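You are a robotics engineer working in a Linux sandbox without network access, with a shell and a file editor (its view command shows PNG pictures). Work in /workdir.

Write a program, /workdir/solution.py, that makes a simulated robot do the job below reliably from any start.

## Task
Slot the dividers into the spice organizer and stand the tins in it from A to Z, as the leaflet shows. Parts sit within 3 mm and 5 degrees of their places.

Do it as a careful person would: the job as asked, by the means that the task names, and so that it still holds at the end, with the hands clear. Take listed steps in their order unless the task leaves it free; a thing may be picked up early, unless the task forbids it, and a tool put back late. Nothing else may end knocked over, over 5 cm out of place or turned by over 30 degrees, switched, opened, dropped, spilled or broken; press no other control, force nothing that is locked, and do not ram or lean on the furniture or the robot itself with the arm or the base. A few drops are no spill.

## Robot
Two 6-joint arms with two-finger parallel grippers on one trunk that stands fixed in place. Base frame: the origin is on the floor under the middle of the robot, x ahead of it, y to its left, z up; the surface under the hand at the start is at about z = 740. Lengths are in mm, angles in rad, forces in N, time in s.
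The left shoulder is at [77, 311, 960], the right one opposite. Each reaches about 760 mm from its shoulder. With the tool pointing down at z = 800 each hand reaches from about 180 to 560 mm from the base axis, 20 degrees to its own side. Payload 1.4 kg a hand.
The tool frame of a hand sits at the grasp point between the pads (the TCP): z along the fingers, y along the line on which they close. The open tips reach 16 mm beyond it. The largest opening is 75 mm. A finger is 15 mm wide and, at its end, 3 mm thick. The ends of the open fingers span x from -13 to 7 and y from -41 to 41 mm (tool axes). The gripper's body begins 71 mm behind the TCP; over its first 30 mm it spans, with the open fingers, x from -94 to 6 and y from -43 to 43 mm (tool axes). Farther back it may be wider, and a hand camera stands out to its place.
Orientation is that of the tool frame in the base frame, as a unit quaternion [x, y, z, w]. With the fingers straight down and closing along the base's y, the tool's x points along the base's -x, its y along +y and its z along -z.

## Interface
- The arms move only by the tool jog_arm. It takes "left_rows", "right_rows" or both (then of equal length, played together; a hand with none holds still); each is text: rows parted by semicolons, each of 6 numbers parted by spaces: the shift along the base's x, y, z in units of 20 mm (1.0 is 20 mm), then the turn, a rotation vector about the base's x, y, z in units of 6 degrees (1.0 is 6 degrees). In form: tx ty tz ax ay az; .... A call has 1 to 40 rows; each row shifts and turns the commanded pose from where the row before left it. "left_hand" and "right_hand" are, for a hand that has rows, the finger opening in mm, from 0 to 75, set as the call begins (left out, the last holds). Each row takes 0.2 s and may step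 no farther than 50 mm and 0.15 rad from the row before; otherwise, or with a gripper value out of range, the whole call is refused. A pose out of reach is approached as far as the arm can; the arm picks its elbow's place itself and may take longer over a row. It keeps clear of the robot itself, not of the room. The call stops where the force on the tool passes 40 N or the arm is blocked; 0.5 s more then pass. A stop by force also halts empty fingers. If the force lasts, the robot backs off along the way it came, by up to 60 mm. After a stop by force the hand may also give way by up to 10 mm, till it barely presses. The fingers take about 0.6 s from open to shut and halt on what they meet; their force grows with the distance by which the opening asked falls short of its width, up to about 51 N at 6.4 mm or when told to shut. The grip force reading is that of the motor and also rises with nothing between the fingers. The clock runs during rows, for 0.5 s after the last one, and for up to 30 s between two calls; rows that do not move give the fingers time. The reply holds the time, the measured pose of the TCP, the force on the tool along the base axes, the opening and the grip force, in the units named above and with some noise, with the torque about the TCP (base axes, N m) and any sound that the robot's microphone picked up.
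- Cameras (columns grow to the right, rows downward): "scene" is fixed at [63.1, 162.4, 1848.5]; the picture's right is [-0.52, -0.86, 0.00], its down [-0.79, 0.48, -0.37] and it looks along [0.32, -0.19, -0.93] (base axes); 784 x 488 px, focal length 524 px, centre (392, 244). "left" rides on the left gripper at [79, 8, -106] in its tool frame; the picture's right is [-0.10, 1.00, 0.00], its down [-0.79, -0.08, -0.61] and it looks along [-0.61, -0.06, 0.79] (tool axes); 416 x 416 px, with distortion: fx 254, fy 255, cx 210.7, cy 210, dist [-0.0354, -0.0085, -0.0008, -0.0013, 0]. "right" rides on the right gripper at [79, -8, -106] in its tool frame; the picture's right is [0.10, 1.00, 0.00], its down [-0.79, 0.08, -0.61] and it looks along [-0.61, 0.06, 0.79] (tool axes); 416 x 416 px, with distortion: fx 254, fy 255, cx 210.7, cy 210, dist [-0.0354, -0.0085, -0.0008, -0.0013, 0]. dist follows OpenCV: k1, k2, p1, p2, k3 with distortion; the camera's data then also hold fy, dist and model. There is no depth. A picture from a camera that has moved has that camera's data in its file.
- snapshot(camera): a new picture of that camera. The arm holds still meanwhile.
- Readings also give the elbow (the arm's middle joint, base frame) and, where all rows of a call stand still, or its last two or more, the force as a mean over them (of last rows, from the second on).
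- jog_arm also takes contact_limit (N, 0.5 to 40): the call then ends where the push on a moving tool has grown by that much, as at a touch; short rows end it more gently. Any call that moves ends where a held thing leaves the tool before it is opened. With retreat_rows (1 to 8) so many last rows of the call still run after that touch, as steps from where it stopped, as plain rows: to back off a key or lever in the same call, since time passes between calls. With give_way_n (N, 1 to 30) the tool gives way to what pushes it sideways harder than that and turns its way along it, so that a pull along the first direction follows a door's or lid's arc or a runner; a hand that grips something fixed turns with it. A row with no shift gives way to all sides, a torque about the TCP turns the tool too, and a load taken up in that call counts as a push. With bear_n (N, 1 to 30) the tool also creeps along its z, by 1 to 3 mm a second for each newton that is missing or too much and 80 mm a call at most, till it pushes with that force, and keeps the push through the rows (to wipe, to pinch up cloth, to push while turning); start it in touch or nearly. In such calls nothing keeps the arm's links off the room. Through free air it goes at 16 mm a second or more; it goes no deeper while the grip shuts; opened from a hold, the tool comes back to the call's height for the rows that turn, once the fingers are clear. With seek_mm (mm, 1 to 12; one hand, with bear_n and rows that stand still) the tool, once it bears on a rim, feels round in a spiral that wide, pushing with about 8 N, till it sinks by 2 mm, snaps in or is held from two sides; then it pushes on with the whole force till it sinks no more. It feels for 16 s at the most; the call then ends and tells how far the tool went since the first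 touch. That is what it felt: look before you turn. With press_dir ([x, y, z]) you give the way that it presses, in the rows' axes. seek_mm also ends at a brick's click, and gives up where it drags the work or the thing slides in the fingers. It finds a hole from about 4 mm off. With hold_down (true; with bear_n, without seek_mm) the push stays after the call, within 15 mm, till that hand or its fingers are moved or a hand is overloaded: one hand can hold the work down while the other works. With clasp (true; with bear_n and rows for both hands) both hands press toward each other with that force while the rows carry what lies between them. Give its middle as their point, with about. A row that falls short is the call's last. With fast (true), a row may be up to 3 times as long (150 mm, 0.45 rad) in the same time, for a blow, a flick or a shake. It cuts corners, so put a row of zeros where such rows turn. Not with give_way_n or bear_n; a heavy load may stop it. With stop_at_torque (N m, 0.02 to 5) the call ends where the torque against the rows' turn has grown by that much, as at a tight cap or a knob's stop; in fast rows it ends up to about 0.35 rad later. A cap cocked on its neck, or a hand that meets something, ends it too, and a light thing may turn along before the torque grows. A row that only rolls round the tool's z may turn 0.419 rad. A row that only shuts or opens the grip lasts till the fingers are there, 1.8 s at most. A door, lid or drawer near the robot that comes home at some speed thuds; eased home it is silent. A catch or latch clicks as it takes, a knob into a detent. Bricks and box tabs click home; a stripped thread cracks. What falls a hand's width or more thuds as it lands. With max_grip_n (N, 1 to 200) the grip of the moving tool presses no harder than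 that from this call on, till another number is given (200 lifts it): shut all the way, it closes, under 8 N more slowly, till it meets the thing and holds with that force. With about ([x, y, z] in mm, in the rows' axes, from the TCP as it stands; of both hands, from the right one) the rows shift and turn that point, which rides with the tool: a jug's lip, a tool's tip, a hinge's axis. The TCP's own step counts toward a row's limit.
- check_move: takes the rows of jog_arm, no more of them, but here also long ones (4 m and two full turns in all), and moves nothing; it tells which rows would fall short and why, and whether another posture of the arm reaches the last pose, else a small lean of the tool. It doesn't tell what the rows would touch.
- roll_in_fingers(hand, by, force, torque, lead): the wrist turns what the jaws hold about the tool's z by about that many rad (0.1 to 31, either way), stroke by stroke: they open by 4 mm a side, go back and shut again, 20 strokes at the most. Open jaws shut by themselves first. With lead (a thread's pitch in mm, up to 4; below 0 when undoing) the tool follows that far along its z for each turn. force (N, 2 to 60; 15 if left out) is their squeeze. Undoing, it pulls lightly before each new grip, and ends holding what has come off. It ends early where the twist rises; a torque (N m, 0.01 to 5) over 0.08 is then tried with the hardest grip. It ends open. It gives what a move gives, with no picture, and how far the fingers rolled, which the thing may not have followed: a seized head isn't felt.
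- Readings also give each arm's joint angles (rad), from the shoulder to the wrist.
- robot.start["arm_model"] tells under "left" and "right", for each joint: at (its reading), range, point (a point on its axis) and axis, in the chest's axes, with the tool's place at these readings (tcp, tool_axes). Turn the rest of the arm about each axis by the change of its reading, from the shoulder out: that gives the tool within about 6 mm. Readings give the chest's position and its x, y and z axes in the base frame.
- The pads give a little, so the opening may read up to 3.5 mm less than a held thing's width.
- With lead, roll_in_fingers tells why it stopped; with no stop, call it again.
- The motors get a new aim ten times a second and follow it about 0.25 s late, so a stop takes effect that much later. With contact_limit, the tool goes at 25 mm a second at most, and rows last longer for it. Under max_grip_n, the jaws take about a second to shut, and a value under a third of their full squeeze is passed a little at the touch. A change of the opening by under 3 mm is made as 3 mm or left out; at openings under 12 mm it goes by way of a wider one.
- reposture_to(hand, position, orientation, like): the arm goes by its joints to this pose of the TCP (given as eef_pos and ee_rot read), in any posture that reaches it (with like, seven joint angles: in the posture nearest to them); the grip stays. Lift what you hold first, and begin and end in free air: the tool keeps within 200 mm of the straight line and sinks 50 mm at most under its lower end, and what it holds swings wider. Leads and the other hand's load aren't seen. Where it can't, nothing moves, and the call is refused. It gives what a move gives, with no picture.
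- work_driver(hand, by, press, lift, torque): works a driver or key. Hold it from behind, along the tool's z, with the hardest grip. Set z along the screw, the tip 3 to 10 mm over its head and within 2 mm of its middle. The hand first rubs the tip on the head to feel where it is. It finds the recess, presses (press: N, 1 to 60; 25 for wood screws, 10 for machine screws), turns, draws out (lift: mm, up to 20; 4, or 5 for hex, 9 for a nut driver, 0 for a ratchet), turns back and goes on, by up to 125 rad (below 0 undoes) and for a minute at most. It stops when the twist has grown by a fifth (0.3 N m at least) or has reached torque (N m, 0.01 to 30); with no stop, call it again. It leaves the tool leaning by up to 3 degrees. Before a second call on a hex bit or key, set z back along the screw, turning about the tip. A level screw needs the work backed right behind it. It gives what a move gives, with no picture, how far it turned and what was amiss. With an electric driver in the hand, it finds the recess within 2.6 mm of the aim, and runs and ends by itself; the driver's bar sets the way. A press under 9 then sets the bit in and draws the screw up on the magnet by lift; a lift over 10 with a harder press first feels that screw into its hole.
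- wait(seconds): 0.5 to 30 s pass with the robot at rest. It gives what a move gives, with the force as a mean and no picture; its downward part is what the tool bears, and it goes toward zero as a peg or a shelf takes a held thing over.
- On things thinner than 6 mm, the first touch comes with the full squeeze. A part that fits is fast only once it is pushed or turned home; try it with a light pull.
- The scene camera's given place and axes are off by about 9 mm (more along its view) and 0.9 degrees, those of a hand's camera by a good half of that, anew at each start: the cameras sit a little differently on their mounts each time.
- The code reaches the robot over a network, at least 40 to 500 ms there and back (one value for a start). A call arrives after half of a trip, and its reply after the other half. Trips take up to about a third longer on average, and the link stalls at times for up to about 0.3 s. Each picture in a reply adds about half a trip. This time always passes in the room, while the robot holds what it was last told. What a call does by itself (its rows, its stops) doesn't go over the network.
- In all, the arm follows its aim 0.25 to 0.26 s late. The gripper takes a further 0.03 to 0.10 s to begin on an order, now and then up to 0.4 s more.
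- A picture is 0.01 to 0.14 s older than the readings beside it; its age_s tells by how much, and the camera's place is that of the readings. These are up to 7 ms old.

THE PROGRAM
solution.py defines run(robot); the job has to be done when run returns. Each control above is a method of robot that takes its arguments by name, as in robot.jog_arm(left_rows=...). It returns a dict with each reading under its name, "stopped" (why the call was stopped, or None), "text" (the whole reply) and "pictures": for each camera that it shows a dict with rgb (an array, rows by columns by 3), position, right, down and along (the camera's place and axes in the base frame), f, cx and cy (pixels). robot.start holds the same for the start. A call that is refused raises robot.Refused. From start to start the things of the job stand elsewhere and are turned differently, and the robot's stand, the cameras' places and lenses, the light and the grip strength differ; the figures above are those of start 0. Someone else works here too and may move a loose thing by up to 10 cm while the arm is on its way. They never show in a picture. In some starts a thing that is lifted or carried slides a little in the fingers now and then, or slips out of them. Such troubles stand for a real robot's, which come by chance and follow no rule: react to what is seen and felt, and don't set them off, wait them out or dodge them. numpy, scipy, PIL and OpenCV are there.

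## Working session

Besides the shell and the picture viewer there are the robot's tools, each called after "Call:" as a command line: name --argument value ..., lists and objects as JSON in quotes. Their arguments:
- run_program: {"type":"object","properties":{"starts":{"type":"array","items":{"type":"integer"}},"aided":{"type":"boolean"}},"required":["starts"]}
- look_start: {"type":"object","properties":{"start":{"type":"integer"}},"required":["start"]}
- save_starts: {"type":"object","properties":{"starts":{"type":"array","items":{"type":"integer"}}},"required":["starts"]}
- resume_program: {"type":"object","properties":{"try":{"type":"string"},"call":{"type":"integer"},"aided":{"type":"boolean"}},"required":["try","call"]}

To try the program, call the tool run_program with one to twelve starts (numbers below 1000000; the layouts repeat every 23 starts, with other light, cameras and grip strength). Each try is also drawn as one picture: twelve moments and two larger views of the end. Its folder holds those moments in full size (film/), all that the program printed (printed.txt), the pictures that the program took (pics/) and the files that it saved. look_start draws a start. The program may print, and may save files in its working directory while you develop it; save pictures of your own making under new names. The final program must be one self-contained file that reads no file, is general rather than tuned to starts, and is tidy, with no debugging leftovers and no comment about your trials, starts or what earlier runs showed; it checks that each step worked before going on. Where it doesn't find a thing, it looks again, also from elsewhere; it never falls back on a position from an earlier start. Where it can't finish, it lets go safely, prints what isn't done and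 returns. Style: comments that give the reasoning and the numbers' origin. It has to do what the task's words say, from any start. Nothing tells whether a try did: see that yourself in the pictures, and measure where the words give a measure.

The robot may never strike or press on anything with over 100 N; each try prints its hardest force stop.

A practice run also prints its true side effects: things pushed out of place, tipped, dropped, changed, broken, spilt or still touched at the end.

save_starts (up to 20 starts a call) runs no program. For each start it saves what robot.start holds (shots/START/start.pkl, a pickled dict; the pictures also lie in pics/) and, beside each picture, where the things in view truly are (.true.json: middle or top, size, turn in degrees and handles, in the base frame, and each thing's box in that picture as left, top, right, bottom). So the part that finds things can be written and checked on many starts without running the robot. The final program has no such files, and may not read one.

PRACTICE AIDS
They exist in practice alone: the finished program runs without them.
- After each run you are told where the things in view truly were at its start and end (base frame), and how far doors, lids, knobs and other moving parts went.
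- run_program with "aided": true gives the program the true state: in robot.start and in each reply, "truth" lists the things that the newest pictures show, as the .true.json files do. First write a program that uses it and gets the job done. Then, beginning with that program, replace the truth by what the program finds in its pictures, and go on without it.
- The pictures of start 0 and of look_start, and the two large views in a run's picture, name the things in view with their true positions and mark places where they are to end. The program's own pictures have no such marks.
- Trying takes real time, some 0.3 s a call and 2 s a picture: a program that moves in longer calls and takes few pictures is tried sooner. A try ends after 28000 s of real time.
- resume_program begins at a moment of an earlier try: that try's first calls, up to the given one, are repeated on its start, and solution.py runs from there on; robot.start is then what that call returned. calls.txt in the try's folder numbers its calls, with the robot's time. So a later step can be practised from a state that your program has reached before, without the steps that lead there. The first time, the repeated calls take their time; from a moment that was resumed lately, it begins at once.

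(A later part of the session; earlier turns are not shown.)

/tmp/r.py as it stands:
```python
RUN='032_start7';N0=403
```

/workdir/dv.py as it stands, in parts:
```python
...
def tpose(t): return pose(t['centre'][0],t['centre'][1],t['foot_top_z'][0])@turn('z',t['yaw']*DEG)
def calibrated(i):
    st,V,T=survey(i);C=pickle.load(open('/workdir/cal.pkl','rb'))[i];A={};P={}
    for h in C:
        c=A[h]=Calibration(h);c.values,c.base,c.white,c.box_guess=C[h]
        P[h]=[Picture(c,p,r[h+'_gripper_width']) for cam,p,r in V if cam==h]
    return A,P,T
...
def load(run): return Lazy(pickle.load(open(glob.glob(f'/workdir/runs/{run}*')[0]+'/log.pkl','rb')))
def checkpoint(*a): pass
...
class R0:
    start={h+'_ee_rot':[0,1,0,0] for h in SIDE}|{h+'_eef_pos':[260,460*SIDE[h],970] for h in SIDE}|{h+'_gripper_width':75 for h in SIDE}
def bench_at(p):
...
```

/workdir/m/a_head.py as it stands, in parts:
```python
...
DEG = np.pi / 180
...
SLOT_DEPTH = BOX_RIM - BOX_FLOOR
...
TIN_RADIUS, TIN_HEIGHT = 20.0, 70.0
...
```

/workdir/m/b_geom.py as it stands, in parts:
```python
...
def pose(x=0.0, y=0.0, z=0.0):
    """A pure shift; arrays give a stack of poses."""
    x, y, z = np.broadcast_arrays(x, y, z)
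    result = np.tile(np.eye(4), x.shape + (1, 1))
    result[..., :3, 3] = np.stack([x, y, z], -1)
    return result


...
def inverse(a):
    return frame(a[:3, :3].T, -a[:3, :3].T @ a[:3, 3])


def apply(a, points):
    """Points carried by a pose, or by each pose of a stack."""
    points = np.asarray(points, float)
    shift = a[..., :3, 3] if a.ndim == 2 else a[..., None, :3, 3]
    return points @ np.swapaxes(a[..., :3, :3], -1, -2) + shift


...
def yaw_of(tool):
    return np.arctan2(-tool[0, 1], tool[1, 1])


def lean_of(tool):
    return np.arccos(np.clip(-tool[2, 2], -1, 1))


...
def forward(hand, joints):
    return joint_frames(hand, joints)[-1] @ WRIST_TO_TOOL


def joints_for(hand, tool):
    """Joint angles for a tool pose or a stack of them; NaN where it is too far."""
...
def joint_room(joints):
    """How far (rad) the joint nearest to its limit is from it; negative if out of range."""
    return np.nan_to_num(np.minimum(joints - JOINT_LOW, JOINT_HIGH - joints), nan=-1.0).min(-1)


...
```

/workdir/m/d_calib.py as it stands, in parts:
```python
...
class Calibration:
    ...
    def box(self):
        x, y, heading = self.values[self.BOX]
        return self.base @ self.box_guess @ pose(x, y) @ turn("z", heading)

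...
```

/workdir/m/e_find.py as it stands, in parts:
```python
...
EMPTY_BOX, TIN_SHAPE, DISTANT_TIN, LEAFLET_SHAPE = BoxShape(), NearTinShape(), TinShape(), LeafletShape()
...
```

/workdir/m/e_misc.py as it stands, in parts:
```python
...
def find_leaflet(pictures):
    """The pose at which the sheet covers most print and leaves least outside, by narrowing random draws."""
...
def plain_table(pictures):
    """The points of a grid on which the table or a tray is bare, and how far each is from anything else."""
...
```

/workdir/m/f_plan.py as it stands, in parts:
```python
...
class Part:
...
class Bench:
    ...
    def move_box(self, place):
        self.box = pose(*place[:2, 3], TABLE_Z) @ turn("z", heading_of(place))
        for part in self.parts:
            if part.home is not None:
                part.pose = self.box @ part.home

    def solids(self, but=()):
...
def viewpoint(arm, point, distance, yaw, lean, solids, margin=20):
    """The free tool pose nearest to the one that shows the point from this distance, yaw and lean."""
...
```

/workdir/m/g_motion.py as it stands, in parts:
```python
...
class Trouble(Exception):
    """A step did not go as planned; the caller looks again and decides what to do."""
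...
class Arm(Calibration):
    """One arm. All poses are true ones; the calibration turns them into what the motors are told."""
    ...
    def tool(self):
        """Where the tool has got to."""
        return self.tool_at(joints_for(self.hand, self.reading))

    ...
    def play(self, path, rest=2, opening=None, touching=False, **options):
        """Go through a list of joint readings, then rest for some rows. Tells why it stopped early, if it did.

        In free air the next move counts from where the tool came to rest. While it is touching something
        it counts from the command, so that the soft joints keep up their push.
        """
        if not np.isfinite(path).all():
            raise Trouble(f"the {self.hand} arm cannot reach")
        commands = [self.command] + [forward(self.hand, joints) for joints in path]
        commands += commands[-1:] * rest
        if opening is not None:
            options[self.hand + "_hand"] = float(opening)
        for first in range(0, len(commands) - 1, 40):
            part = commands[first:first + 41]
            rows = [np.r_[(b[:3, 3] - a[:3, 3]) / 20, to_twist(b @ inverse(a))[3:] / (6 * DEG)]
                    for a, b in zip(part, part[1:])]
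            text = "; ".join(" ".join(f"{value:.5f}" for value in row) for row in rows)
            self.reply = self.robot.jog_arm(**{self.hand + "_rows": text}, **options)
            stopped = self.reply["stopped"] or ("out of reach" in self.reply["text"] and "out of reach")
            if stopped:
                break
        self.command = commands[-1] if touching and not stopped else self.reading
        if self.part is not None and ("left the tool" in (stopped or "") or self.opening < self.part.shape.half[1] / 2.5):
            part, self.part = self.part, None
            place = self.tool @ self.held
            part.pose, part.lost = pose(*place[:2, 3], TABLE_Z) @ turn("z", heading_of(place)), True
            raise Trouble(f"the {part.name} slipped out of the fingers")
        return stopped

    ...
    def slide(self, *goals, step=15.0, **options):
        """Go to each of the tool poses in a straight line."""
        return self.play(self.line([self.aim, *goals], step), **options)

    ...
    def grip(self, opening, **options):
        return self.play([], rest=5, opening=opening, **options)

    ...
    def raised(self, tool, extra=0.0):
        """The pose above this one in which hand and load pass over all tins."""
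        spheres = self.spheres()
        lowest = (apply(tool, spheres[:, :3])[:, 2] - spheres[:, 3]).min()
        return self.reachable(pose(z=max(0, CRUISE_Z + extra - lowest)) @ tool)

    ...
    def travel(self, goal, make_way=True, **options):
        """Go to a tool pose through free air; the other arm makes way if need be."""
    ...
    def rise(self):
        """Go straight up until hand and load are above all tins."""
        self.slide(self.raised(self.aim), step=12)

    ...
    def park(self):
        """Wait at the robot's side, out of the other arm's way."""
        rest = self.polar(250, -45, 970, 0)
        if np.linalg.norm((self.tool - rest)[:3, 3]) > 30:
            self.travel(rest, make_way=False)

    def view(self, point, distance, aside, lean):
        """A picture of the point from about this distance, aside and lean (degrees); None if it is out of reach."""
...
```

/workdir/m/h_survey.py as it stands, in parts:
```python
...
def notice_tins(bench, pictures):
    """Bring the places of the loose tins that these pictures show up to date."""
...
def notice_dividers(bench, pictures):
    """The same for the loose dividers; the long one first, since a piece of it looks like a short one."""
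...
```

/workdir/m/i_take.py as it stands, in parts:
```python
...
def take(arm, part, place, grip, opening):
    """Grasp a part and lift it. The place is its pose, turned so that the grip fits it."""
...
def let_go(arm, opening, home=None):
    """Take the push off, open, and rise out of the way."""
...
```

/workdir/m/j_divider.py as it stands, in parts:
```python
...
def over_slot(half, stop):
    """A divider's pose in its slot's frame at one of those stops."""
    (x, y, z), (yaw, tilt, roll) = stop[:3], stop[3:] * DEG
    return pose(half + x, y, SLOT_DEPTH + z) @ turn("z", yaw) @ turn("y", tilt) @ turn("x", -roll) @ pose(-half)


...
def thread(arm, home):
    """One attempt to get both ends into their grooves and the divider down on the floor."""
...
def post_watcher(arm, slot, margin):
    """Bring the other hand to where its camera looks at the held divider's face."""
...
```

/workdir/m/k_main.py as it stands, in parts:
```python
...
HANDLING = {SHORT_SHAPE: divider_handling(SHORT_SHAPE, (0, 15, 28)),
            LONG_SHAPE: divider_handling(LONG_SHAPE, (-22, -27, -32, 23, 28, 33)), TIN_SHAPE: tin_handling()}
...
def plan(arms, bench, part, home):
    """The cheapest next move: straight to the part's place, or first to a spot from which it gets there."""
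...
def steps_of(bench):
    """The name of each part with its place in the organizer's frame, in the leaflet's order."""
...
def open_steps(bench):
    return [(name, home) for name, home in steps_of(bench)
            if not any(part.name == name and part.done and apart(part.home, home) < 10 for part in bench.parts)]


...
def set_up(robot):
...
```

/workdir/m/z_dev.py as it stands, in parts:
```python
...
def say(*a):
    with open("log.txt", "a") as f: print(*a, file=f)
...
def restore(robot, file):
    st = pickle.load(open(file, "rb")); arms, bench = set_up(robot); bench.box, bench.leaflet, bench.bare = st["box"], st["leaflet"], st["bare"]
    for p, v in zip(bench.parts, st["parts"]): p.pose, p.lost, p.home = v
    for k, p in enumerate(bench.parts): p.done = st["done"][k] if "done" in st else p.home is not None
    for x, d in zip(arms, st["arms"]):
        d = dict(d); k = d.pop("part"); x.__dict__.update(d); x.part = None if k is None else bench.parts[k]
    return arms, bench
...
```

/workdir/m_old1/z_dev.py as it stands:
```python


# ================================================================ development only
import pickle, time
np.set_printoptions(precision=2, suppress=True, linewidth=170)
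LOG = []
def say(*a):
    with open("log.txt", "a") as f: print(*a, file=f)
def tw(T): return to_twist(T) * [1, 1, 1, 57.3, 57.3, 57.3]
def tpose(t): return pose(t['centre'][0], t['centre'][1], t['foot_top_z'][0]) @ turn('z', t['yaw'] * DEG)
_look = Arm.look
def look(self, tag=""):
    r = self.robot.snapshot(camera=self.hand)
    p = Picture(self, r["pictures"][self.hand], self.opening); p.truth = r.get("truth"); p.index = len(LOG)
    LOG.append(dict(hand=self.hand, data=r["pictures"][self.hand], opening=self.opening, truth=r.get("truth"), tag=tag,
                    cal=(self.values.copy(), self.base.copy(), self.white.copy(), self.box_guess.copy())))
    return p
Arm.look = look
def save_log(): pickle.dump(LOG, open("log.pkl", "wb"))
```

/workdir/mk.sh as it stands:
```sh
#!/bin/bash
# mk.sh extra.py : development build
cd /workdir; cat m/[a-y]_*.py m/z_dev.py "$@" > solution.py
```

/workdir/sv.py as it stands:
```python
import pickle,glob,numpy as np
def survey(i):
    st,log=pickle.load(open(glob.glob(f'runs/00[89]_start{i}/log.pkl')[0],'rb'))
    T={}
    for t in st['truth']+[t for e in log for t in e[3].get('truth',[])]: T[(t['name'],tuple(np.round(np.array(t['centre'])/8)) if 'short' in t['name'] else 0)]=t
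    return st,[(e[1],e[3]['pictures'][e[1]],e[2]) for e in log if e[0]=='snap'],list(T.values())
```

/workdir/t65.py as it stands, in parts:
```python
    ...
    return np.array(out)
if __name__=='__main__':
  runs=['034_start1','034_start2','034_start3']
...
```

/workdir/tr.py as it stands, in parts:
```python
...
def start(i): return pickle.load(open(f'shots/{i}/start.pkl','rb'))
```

```bash
cd /workdir && cat > x13.py <<'EOF'
import glob
_wipe=wipe
def wipe(arm,slot,stops):
    ends = np.outer([1, -1], [arm.part.shape.half[0], 0, 0])
    for k in range(len(stops)-1):
        if not _wipe(arm,slot,stops[k:k+2]): return False
        seen = apply(inverse(slot) @ arm.tool @ arm.held, ends) - ends - [0, 0, SLOT_DEPTH]
        want = apply(over_slot(ends[0,0],stops[k+1]), ends) - ends - [0, 0, SLOT_DEPTH]
        say('   stop',k+1,want.ravel().round(1),seen.ravel().round(1),(slot[:3, :3].T @ arm.force).round(1))
    return True
_threading=threading
SH=[0]
def threading(half,lags=(0,0)):
    a,b=_threading(half,lags);a[:3,0]+=SH[0];return a,b
def main(robot):
    robot.n=N0
    arms,bench=restore(robot,glob.glob(f'/workdir/runs/{RUN}*/cp{N0}.pkl')[0])
    name,home=open_steps(bench)[0]
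    part=min([p for p in bench.parts if p.name==name],key=lambda part: (part.done, part.lost, part.lost or part.pose[0, 3]))
    move=plan(arms,bench,part,home);arm=move.arm
    take(arm,part,move.start,move.grip,20)
    home=inverse(bench.box)@move.goal
    arm.travel(bench.box @ home @ pose(z=SLOT_DEPTH + 18) @ inverse(arm.held))
    post_watcher(arm,bench.box@home,16)
    checkpoint(arms,'ready')
    for sh in (0,-2,-2,-4,-4):
        SH[0]=sh
        ok=thread(arm,home);say('RESULT',sh,ok)
        if ok: arm.slide(arm.tool,bench.box@home@pose(z=SLOT_DEPTH+18)@inverse(arm.held),step=4)
EOF
echo "RUN='040_start4';N0=210" > /tmp/r.py; ./mk.sh /tmp/r.py x13.py
```

```text
(no output)
```

Call:
resume_program --try "040_start4" --call 210 --aided true

```text
start 4: the program ran to its end; ended at 560 s after 108 calls; force stops 0; side effects: spices long is still touched; picture: runs/041_start4/film.png
truly, at the start (base frame, mm): spice organizer middle [431.0, -103.0, 764.0], turned 81.0 degrees; short divider middle [320.0, -390.0, 764.0], turned -90.0 degrees; short divider middle [356.0, -390.0, 764.0], turned -90.0 degrees; short divider middle [392.0, -390.0, 764.0], turned -90.0 degrees; short divider middle [428.0, -390.0, 764.0], turned -90.0 degrees; short divider middle [464.0, -390.0, 764.0], turned -90.0 degrees; long divider middle [462.0, -498.0, 764.0], turned 0.0 degrees; anise tin middle [369.0, 284.0, 779.0], turned -118.0 degrees; basil tin middle [595.0, -92.0, 775.0], turned -18.0 degrees; chili tin middle [548.0, -333.0, 779.0], turned -135.0 degrees; dill tin middle [503.0, 240.0, 779.0], turned 123.0 degrees; fennel tin middle [583.0, -567.0, 775.0], turned 173.0 degrees; ginger tin middle [356.0, 407.0, 775.0], turned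 148.0 degrees; mace tin middle [289.0, -130.0, 775.0], turned -152.0 degrees; nutmeg tin middle [504.0, -651.0, 775.0], turned -77.0 degrees; oregano tin middle [430.0, 143.0, 779.0], turned 26.0 degrees
truly, at the end (base frame, mm): spice organizer middle [430.0, -104.0, 764.0], turned 81.0 degrees; short divider middle [448.0, 5.0, 769.0], turned -10.0 degrees; short divider middle [439.0, -49.0, 769.0], turned -10.0 degrees; short divider middle [430.0, -104.0, 769.0], turned -10.0 degrees; short divider middle [421.0, -158.0, 769.0], turned -10.0 degrees; short divider middle [412.0, -212.0, 769.0], turned -9.0 degrees; long divider middle [428.0, -106.0, 827.0], turned 81.0 degrees; anise tin middle [369.0, 284.0, 779.0], turned -118.0 degrees; basil tin middle [595.0, -92.0, 775.0], turned -18.0 degrees; chili tin middle [548.0, -333.0, 779.0], turned -135.0 degrees; dill tin middle [503.0, 240.0, 779.0], turned 123.0 degrees; fennel tin middle [583.0, -567.0, 775.0], turned 173.0 degrees; ginger tin middle [356.0, 407.0, 775.0], turned 148.0 degrees; mace tin middle [289.0, -130.0, 775.0], turned -152.0 degrees; nutmeg tin middle [504.0, -651.0, 775.0], turned -77.0 degrees; oregano tin middle [430.0, 143.0, 779.0], turned 26.0 degrees
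```

```bash
cd /workdir; grep -E "stop|RESULT|ends|CHECK" runs/041*/log.txt | sed -e 's/  */ /g' -e 's/held.*//' | cut -c1-130
```

```text
CHECKPOINT 221 ready pic 2 t 430
 ends [ -4.7 -4.3 6.7 -2.5 -28.4 36.8] F [ 1.47 -2.69 -0.73] 
 stop 1 [ -2.8 -4.5 -2.5 -0.7 -27.6 26.5] [ -2.4 -4.9 -1.5 -0.4 -28.3 27. ] [-0.2 -0.1 -0.1]
 stop 2 [ -2.8 10.5 -3. 0.3 -24.2 26. ] [ 0.1 3.2 -1.3 2.5 -25.9 25.9] [ 0.6 -1.9 0.3]
 stop 3 [ 1. 10.5 -4. 4.1 -24.2 25. ] [ 0.9 3.8 -4.6 3.8 -26.7 27.1] [-5.1 3.4 0.8]
 stop 4 [ 1. -12. -4. 3.8 -43.8 25. ] [ -0.7 -4.1 -5.9 3. -41.6 26.1] [-1.5 2.1 1.2]
 stop 5 [ 3. -1. -5. 4.6 -15.5 24. ] [ 4. 0.2 -5.7 5.7 -15.5 24.4] [ 1.3 -3. -0.8]
 stop 6 [ 5. 0. -6. 5.2 -6. 3. ] [ 6.1 2.4 -5.7 6.4 -6.6 4.6] [ 2.2 -1.8 -0.6]
 ends [ 8.5 3. -0.7 8.6 -5.1 1.3] F [ 2.21 -1.76 -0.62] 
RESULT 0 False
 ends [ -5.3 -5.4 8.3 -3.3 -27.8 37.1] F [ 0.53 -1.94 -0.32] 
 stop 1 [ -4.8 -4.5 -2.5 -2.7 -27.6 26.5] [ -5.4 -5. -0.9 -3.4 -27.4 27.4] [-0.1 -0.6 -0. ]
 stop 2 [ -4.8 10.5 -3. -1.7 -24.2 26. ] [ -6.4 11.7 -2.2 -3.1 -23.6 27.9] [-2.8 2.7 0.1]
 stop 3 [ 1. 10.5 -4. 4.1 -24.2 25. ] [ -3.5 11.5 -5.1 0.2 -24.1 29.3] [-4.6 3.4 1.8]
 stop 4 [ 1. -12. -4. 3.8 -43.8 25. ] [ -5. 0.9 -6.1 -0.8 -39.2 28.1] [-1.2 3.5 1.8]
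 stop 5 [ 3. -1. -5. 4.6 -15.5 24. ] [ 0.5 0.3 -7.1 2.7 -15.8 27.6] [ 0.5 -2.8 0.2]
 stop 6 [ 5. 0. -6. 5.2 -6. 3. ] [ 0.7 0.5 -9.3 1.3 -7. 8.4] [ 0.3 -2.1 -0. ]
 ends [ 0.5 -0.3 -9.4 1. -7.1 8.3] F [ 0.34 -2.07 -0.02] 
 stop 1 [ 5. 0. -6. 5.1 -6. -8.8] [-0. -0.8 -9.8 0.1 -7.1 -1.7] [ 3.7 -5.1 3.4]
 stop 2 [ 5. 0. -6. 5.2 12. -8.8] [ 1.9 -1.3 -7.9 2. 3.4 -4.4] [ 1.3 -4.8 1.5]
 stop 3 [ 3. 0. -7. 3. 2. -7.] [ 0.5 -0.6 -10. 0.5 0.6 -4.6] [ 1.6 -2.8 -1.2]
 stop 4 [ 1. 0. -9. 1. 0. -9.] [ -0. 0. -10.7 -0. -0.3 -6.7] [-3.4 4.6 -0.9]
 ends [ 0.7 0.3 -11.6 0.8 0.7 -6.4] F [-3.39 4.62 -0.86] 
 ends [ 0.7 0.3 -40.8 0.7 -0.6 -40.6] F [ 2.76 -2.75 4.97] 
RESULT -2 True
 ends [ -6.3 -5. 9.8 -4.3 -26.2 39. ] F [ 0.58 -1.02 0.19] 
 stop 1 [ -4.8 -4.5 -2.5 -2.7 -27.6 26.5] [ -3.2 -5.6 -1.2 -1.2 -28.9 26.7] [-0.3 -0.8 1. ]
 stop 2 [ -4.8 10.5 -3. -1.7 -24.2 26. ] [ -3.8 10. -2.9 -0.8 -24.4 25.8] [ 1.3 -3.9 0.2]
 stop 3 [ 1. 10.5 -4. 4.1 -24.2 25. ] [ -3.6 11. -5.9 0.2 -25.3 28.5] [-5. 3.7 1. ]
 stop 4 [ 1. -12. -4. 3.8 -43.8 25. ] [ -0.9 -5.8 -5.2 2.9 -44.4 26.7] [-2.5 3.9 -1.2]
 stop 5 [ 3. -1. -5. 4.6 -15.5 24. ] [ 4.6 -0.5 -5.6 6.5 -18. 25.4] [ 2.1 -3.4 -0.4]
 stop 6 [ 5. 0. -6. 5.2 -6. 3. ] [ 7.4 0.5 -5.5 7.7 -8.1 3.7] [ 1.8 -2.6 0.3]
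 ends [ 9.6 1.3 -0.7 9.7 -6.3 0.3] F [ 1.75 -2.66 0.28] 
RESULT -2 False
 ends [ -8.3 -3.4 8.2 -6. -27.9 38.5] F [-0.99 -0.16 -0. ] 
 stop 1 [ -6.8 -4.5 -2.5 -4.7 -27.6 26.5] [ -5.8 -4.7 -2.9 -3.7 -28.7 25.3] [-0.6 1.9 -0.4]
 stop 2 [ -6.8 10.5 -3. -3.7 -24.2 26. ] [ -6.9 10.1 -3.5 -3.8 -23.8 26.1] [ 1.9 -3. -1.1]
 stop 3 [ 1. 10.5 -4. 4.1 -24.2 25. ] [ -3.5 11. -6. 0.1 -25.1 26.9] [-1.4 -2. 1.8]
 stop 4 [ 1. -12. -4. 3.8 -43.8 25. ] [ -4.4 2.2 -7.9 0.1 -39.4 27.6] [-3.1 4.1 1. ]
 stop 5 [ 3. -1. -5. 4.6 -15.5 24. ] [ -2.9 2.4 -8.6 -0.4 -16.6 27.5] [ 1.3 -4.7 0.7]
 stop 6 [ 5. 0. -6. 5.2 -6. 3. ] [ -2.3 2.9 -10.1 -1.6 -5.9 10.2] [-0.1 -2. 0.2]
 ends [ -4.2 2. -10. -3.4 -6.3 11.5] F [-0.06 -2.04 0.18] 
RESULT -4 False
 ends [ -7.8 -3.5 8.8 -5.7 -27.9 37.1] F [ 0.31 -2.48 -0.63] 
 stop 1 [ -6.8 -4.5 -2.5 -4.7 -27.6 26.5] [ -7. -4. -1.4 -5. -28.6 25.5] [-2.5 1.9 -0.6]
 stop 2 [ -6.8 10.5 -3. -3.7 -24.2 26. ] [ -6.7 10.4 -2.7 -3.7 -24.1 26.5] [ 0.7 -2. -1. ]
 stop 3 [ 1. 10.5 -4. 4.1 -24.2 25. ] [ -3.5 10.4 -5.6 0.2 -24.7 28.7] [-3.6 1.4 2.5]
 stop 4 [ 1. -12. -4. 3.8 -43.8 25. ] [ -5.1 1.7 -6.3 -0.7 -40. 28.3] [-2.8 5.1 0.7]
 stop 5 [ 3. -1. -5. 4.6 -15.5 24. ] [ 1.1 -0.1 -6.2 3. -16. 25.6] [ 1.8 -5.7 -0.5]
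 stop 6 [ 5. 0. -6. 5.2 -6. 3. ] [ 1.1 0.2 -8.6 1.6 -6.7 7.9] [-0. -1.6 -0. ]
 ends [ 0.5 -0. -8.6 1. -6.9 8.5] F [-0.03 -1.63 -0.02] 
 stop 1 [ 5. 0. -6. 5.1 -6. -9. ] [-0.2 -0.9 -8.6 -0.1 -6.5 -2.6] [ 2.4 -3.3 2.8]
 stop 2 [ 5. 0. -6. 5.2 12. -9. ] [ 2.1 -1.3 -8.2 2.1 2.9 -6.1] [-0.5 -3.7 1.5]
 stop 3 [ 3. 0. -7. 3. 2. -7.] [ -0.1 -0.2 -11.2 -0. -0. -4.4] [-2.8 2.9 -0.5]
 stop 4 [ 1. 0. -9. 1. 0. -9.] [ -0.3 0.1 -11.8 -0.3 -0.9 -7.5] [-1.6 2.3 -0.6]
 ends [ 0.5 0.3 -14.6 0.7 0.3 -6. ] F [-1.59 2.28 -0.58] 
 ends [ -1.1 -0.2 -41. -1.1 0.3 -40.9] F [ 0.47 -1.14 7.49] 
RESULT -4 True
```

```bash
cd /workdir && cat > t71.py <<'EOF'
# kinematic dry run of the whole job on all layouts
from dv import *
from multiprocessing import Pool
def fake_play(self,path,rest=2,opening=None,touching=False,**o):
    if len(path):
        if not np.isfinite(path).all() or path[-1][2]<-1.3: raise Trouble(f"the {self.hand} arm cannot reach")
        self.minroom=min(getattr(self,'minroom',9),joint_room(np.array(path)).min())
        self.command=forward(self.hand,path[-1])
    self.reply=dict(self.reply);h=self.hand
    self.reply[h+'_eef_pos']=self.command[:3,3];self.reply[h+'_ee_rot']=Rotation.from_matrix(self.command[:3,:3]).as_quat()
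    if opening is not None: self.reply[h+'_gripper_width']=opening
Arm.play=fake_play
Arm.look=lambda self: True
def scene(i):
    f=f'/tmp/scene{i}.pkl'
    if not os.path.exists(f):
        A,P,T=calibrated(i);P=P['left']+P['right'];arms,bench=set_up(R0);bench.move_box(tpose(T[0]))
        bench.leaflet,bench.bare=find_leaflet(P),plain_table(P);notice_tins(bench,P);notice_dividers(bench,P)
        sh=[t for t in T if 'short' in t['name']]
        for p in bench.parts:
            c=[t for t in T if t['name']==p.name]
            if 'short' in p.name: c=sh[bench.parts.index(p):]
            if c: p.pose=tpose(c[0])
        pickle.dump((bench.box,bench.leaflet,bench.bare,[p.pose for p in bench.parts]),open(f,'wb'))
    return pickle.load(open(f,'rb'))
def one(a):
    i,seed=a;rng=np.random.default_rng(seed*100+i)
    arms,bench=set_up(R0);box,bench.leaflet,bench.bare,poses=scene(i)
    J=pose(*rng.normal(size=2)*5*(seed>0))
    bench.move_box(J@box);bench.leaflet=J@bench.leaflet
    for p,q in zip(bench.parts,poses):
        if q is not None: p.pose,p.lost=J@q,False
    for arm in arms:
        if seed: arm.values[:6]=rng.normal(size=6)*np.array([.3,.5,.5,2.5,2,2])*DEG
        arm.park()
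    out=[];t0=time.time()
    for part,(_,home0) in zip(bench.parts,steps_of(bench)):
        if part.pose is None: continue
        s='';how=HANDLING[part.shape]
        for k in range(8):
            try:
                m=plan(arms,bench,part,home0);arm=m.arm;home=inverse(bench.box)@m.goal
                s+=f"{arm.hand[0]}{lean_of(m.grip)/DEG:.0f}"
                if part.home is not None:
                    arm.travel(arm.raised(m.goal@m.grip));part.done=True;break
                if arm.part is None:
                    part.tried.append(m.start@m.grip)
                    hover=arm.raised(m.start@m.grip)
                    if lean_of(m.grip)>32*DEG:
                        first=viewpoint(arm,apply(m.start,(0,0,50)),200,yaw_of(hover),25*DEG,bench.solids())
                        if first is not None: arm.travel(first,opening=how.wide)
                        else: s+='v'
                    arm.travel(hover,opening=how.wide);arm.slide(m.start@m.grip);arm.grip(2*part.shape.half[1])
                    b=joints_for(arm.hand,arm.command)[2]+1.33
                    if b<.4: s+=f'b{b:.2f}'
                    arm.part,arm.held=part,inverse(m.grip);arm.rise()
                part.tried.append(m.goal@m.grip)
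                if not m.final:
                    arm.travel(arm.raised(m.goal@m.grip));arm.slide(m.goal@m.grip);let_go(arm,how.wide);s+='>';continue
                if part.shape is TIN_SHAPE: arm.travel(arm.raised(m.goal@m.grip))
                else:
                    arm.travel(m.goal@pose(z=SLOT_DEPTH+18)@m.grip);post_watcher(arm,m.goal,16)
                    w=arm.other;v=apply(inverse(m.goal),(w.tool@w.mount)[:3,3])-[0,0,45]
                    s+=f'w{np.arctan2(abs(v[0]),abs(v[1]))/DEG:.0f}/{np.linalg.norm(v):.0f}'*int(np.arctan2(abs(v[0]),abs(v[1]))>33*DEG or np.linalg.norm(v)>380)
                arm.slide(m.goal@m.grip);let_go(arm,how.narrow,home)
                if part.shape is not TIN_SHAPE or lean_of(m.grip)<27*DEG: part.done=True;break
                s+='.'
            except Trouble as e:
                s+='['+str(e)[:24]+']'
                for x in arms: x.rise()
        if not part.done:
            s+='FAIL';part.home=home0;bench.move_box(bench.box)
            for x in arms: x.part=None
        out.append(s)
    n=0
    for arm,x in product(arms,(-85,85)):
        try: n+=arm.view(apply(bench.box,(x,0,TIN_HEIGHT)),230,0,5) is not None
        except Trouble as e: out.append('[insp '+str(e)[:20]+']')
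    odd=[f'{p.name[:3]}:{s[:110]}' for p,s in zip(bench.parts+[Part('---',None)]*4,out) if any(c in s for c in '[Fwbv>')]
    return f'{i%23}/{seed} {time.time()-t0:.0f}s i{n} room {min(a.minroom for a in arms):.2f} '+' '.join(odd)
if __name__=='__main__':
    jobs=[(23+i,s) for i in eval(sys.argv[1]) for s in eval(sys.argv[2])]
    print('\n'.join(Pool(2).map(one,jobs,1)))
EOF
time python t71.py 'range(23)' '(0,)'
```

```text
0/0 10s i4 room 0.26 
1/0 9s i4 room 0.23 
2/0 10s i4 room 0.26 
3/0 10s i4 room 0.26 sho:r5>l30
4/0 9s i4 room 0.26 
5/0 9s i4 room 0.18 
6/0 22s i4 room 0.16 lon:r10[the other hand cannot ge]r10[the other hand cannot ge]r10>l10[the other hand cannot ge]l10[the other hand 
7/0 7s i4 room 0.18 gin:r69b0.36.r5
8/0 9s i4 room 0.26 
9/0 9s i4 room 0.26 
10/0 8s i4 room 0.22 sho:r5w50/347 sho:r5w50/347
11/0 8s i4 room 0.22 
12/0 8s i4 room 0.06 
13/0 25s i4 room 0.22 lon:r20[the other hand cannot ge]r20[the other hand cannot ge]r20[the other hand cannot ge]r20>r20[the other hand 
14/0 11s i4 room 0.20 sho:r10>l15 fen:r73b0.32.r20
15/0 9s i4 room 0.26 mac:l10>r20
16/0 10s i4 room 0.25 
17/0 12s i4 room 0.17 gin:l25>r15
18/0 11s i4 room 0.25 sum:l65>r15
19/0 9s i4 room 0.04 
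20/0 8s i4 room 0.22 lon:r10w30/380
21/0 9s i4 room 0.26 
22/0 11s i4 room 0.24 
real	3m25.213s
user	6m24.686s
sys	0m8.266s
```

```bash
cd /workdir && wc -l m/*.py && cat m/a_head.py m/b_geom.py
```

```text
    40 m/a_head.py
   151 m/b_geom.py
   397 m/c_vision.py
   140 m/d_calib.py
   151 m/e_find.py
    61 m/e_misc.py
   189 m/e_tins.py
   156 m/f_plan.py
   214 m/g_motion.py
   187 m/h_survey.py
   224 m/i_take.py
   147 m/j_divider.py
   230 m/k_main.py
    62 m/z_dev.py
  2349 total
"""Assemble the spice organizer: five short dividers, the long one, then twelve tins from A to Z.

The joint readings are several degrees off, so each arm first calibrates itself on the organizer.
After that every grasp and every placing is aimed from a close picture of the hand's own camera.
Lengths are in mm. Poses are 4 x 4 matrices; "world" is the robot's base frame.
"""
from contextlib import suppress
from copy import copy
from dataclasses import dataclass, field
from itertools import product

import cv2
import numpy as np
from scipy.ndimage import gaussian_filter1d, maximum_filter
from scipy.optimize import linear_sum_assignment
from scipy.spatial.transform import Rotation

DEG = np.pi / 180

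# ---------------------------------------------------------------- the kit, as measured in pictures

TABLE_Z = 740.0                  # from the task; the calibration refines it
TRAY_FLOOR = 4.0                 # things on a tray stand this much higher

# The organizer's frame lies on the table: x along its length, the name plate on the -y wall.
BOX_HALF = np.array([171.8, 61.8])
BOX_RIM, BOX_FLOOR, BOX_FEET = 49.0, 8.8, 1.9
BOX_WALL, GROOVE_DEPTH, GROOVE_HALF = 5.0, 4.3, 2.8
SLOT_DEPTH = BOX_RIM - BOX_FLOOR
CELL = 55.0                      # spacing of the grooves and of the cells
GROOVES = CELL * np.arange(-2, 3)

# A divider's frame lies at the middle of its lower edge, x along it.
SHORT_HALF, LONG_HALF, DIVIDER_HEIGHT, DIVIDER_HALF = 56.5, 166.5, 40.0, 2.5
NOTCH_HALF = 3.2

# A tin's frame lies at the middle of its foot.
TIN_RADIUS, TIN_HEIGHT = 20.0, 70.0

CRUISE_Z = TABLE_Z + BOX_FLOOR + TIN_HEIGHT + 20     # whatever travels stays above this height


# ---------------------------------------------------------------- poses and the arm's kinematics

def pose(x=0.0, y=0.0, z=0.0):
    """A pure shift; arrays give a stack of poses."""
    x, y, z = np.broadcast_arrays(x, y, z)
    result = np.tile(np.eye(4), x.shape + (1, 1))
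    result[..., :3, 3] = np.stack([x, y, z], -1)
    return result


def turn(axis, angle):
    """A turn about the axis "x", "y" or "z"; an array of angles gives a stack of poses."""
    i, j = {"x": (1, 2), "y": (2, 0), "z": (0, 1)}[axis]
    result = np.tile(np.eye(4), np.shape(angle) + (1, 1))
    result[..., i, i] = result[..., j, j] = np.cos(angle)
    result[..., j, i] = np.sin(angle)
    result[..., i, j] = -np.sin(angle)
    return result


def frame(rotation, position):
    result = np.eye(4)
    result[:3, :3], result[:3, 3] = rotation, position
    return result


def inverse(a):
    return frame(a[:3, :3].T, -a[:3, :3].T @ a[:3, 3])


def apply(a, points):
    """Points carried by a pose, or by each pose of a stack."""
    points = np.asarray(points, float)
    shift = a[..., :3, 3] if a.ndim == 2 else a[..., None, :3, 3]
    return points @ np.swapaxes(a[..., :3, :3], -1, -2) + shift


def from_twist(twist):
    """The pose of a twist: a shift followed by a rotation vector."""
    return frame(Rotation.from_rotvec(twist[3:]).as_matrix(), twist[:3])


def to_twist(a):
    return np.r_[a[:3, 3], Rotation.from_matrix(a[:3, :3]).as_rotvec()]


def adjoint(a):
    """The matrix that rewrites a small twist from the frame a into its parent frame."""
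    result = np.zeros((6, 6))
    result[:3, :3] = result[3:, 3:] = a[:3, :3]
    result[:3, 3:] = np.cross(a[:3, 3], a[:3, :3].T).T
    return result


def heading_of(a):
    return np.arctan2(a[1, 0], a[0, 0])


def lies(a):
    return a[2, 2] < 0.7


def levelled(a):
    """The same place and heading, standing quite upright; what lies is left as it is."""
    return a if lies(a) else pose(*a[:3, 3]) @ turn("z", heading_of(a))


def wrapped(angle, period=2 * np.pi):
    return (angle + period / 2) % period - period / 2


FINGERS_DOWN = np.diag([-1.0, 1.0, -1.0, 1.0])


def hand_pose(position, yaw, lean):
    """A tool pose whose fingers point down and lean towards yaw; the camera trails behind."""
    return pose(*np.moveaxis(np.asarray(position, float), -1, 0)) @ turn("z", yaw) @ turn("y", -lean) @ FINGERS_DOWN


def yaw_of(tool):
    return np.arctan2(-tool[0, 1], tool[1, 1])


def lean_of(tool):
    return np.arccos(np.clip(-tool[2, 2], -1, 1))


# Link lengths and joint ranges as robot.start["arm_model"] gives them, with the joints counted from
# an upright upper arm, a level forearm and fingers straight down.
SIDE = {"left": 1, "right": -1}
SHOULDER_OFFSET, UPPER_ARM, FOREARM, WRIST = 20.0, 264.0, (245.0, 60.0), 74.0
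WRIST_TO_TOOL = pose(-44.0, 0.0, -166.3) @ FINGERS_DOWN
JOINT_AXES = "zyyyxz"
JOINT_LOW = np.array([-2.5, -1.536, -1.25, -3.107, -1.535, -2.059])     # the elbow stays a little bent
JOINT_HIGH = np.array([2.5, 2.059, 1.483, -0.035, 1.535, 2.059])


def shoulder(hand):
    return np.array([60.0, 300.0 * SIDE[hand], 960.0])


def joint_frames(hand, joints):
    """The frame of each of the six joints."""
    links = (shoulder(hand), (SHOULDER_OFFSET, 0, 0), (0, 0, UPPER_ARM), (FOREARM[0], 0, FOREARM[1]),
             (0, 0, -WRIST), (0, 0, 0))
    frames, current = [], np.eye(4)
    for link, axis, angle in zip(links, JOINT_AXES, np.moveaxis(joints, -1, 0)):
        current = current @ pose(*link) @ turn(axis, angle)
        frames.append(current)
    return frames


def forward(hand, joints):
    return joint_frames(hand, joints)[-1] @ WRIST_TO_TOOL


def joints_for(hand, tool):
    """Joint angles for a tool pose or a stack of them; NaN where it is too far."""
    wrist = tool @ inverse(WRIST_TO_TOOL)
    x, y, z = np.moveaxis(wrist[..., :3, 3] - shoulder(hand), -1, 0)
    swing = np.arctan2(y, x)
    rest = turn("z", -swing) @ wrist
    pitch = np.arctan2(rest[..., 0, 2], rest[..., 2, 2])
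    out = np.hypot(x, y) + WRIST * np.sin(pitch) - SHOULDER_OFFSET
    up = z + WRIST * np.cos(pitch)
    forearm = np.hypot(*FOREARM)
    cosine = (out ** 2 + up ** 2 - UPPER_ARM ** 2 - forearm ** 2) / (2 * UPPER_ARM * forearm)
    bend = np.arccos(np.where(np.abs(cosine) <= 1, cosine, np.nan))
    lift = np.arctan2(out, up) - np.arctan2(forearm * np.sin(bend), UPPER_ARM + forearm * np.cos(bend))
    elbow = bend - np.arctan2(*FOREARM)
    return np.stack([swing, lift, elbow, pitch - lift - elbow, -np.arcsin(np.clip(rest[..., 1, 2], -1, 1)),
                     np.arctan2(rest[..., 1, 0], rest[..., 1, 1])], -1)


def joint_room(joints):
    """How far (rad) the joint nearest to its limit is from it; negative if out of range."""
    return np.nan_to_num(np.minimum(joints - JOINT_LOW, JOINT_HIGH - joints), nan=-1.0).min(-1)


def gravity_torques(frames):
    """The weight's torque (N m) on each joint, from rough masses (kg) and centres of the links."""
    links = ((1, 1.2, (0, 0, 132)), (2, 1.0, (120, 0, 55)), (3, 0.45, (0, 0, -55)), (4, 0.35, (0, 0, -10)),
             (5, 0.7, (-5, 0, -80)))
    torques = np.zeros(6)
    for joint, (at, axis) in enumerate(zip(frames, JOINT_AXES)):
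        arm = sum(mass * (apply(frames[link], centre) - at[:3, 3]) for link, mass, centre in links if link >= joint)
        direction = at[:3, "xyz".index(axis)]
        torques[joint] = 9.81e-3 * (arm[0] * direction[1] - arm[1] * direction[0])
    return torques
```

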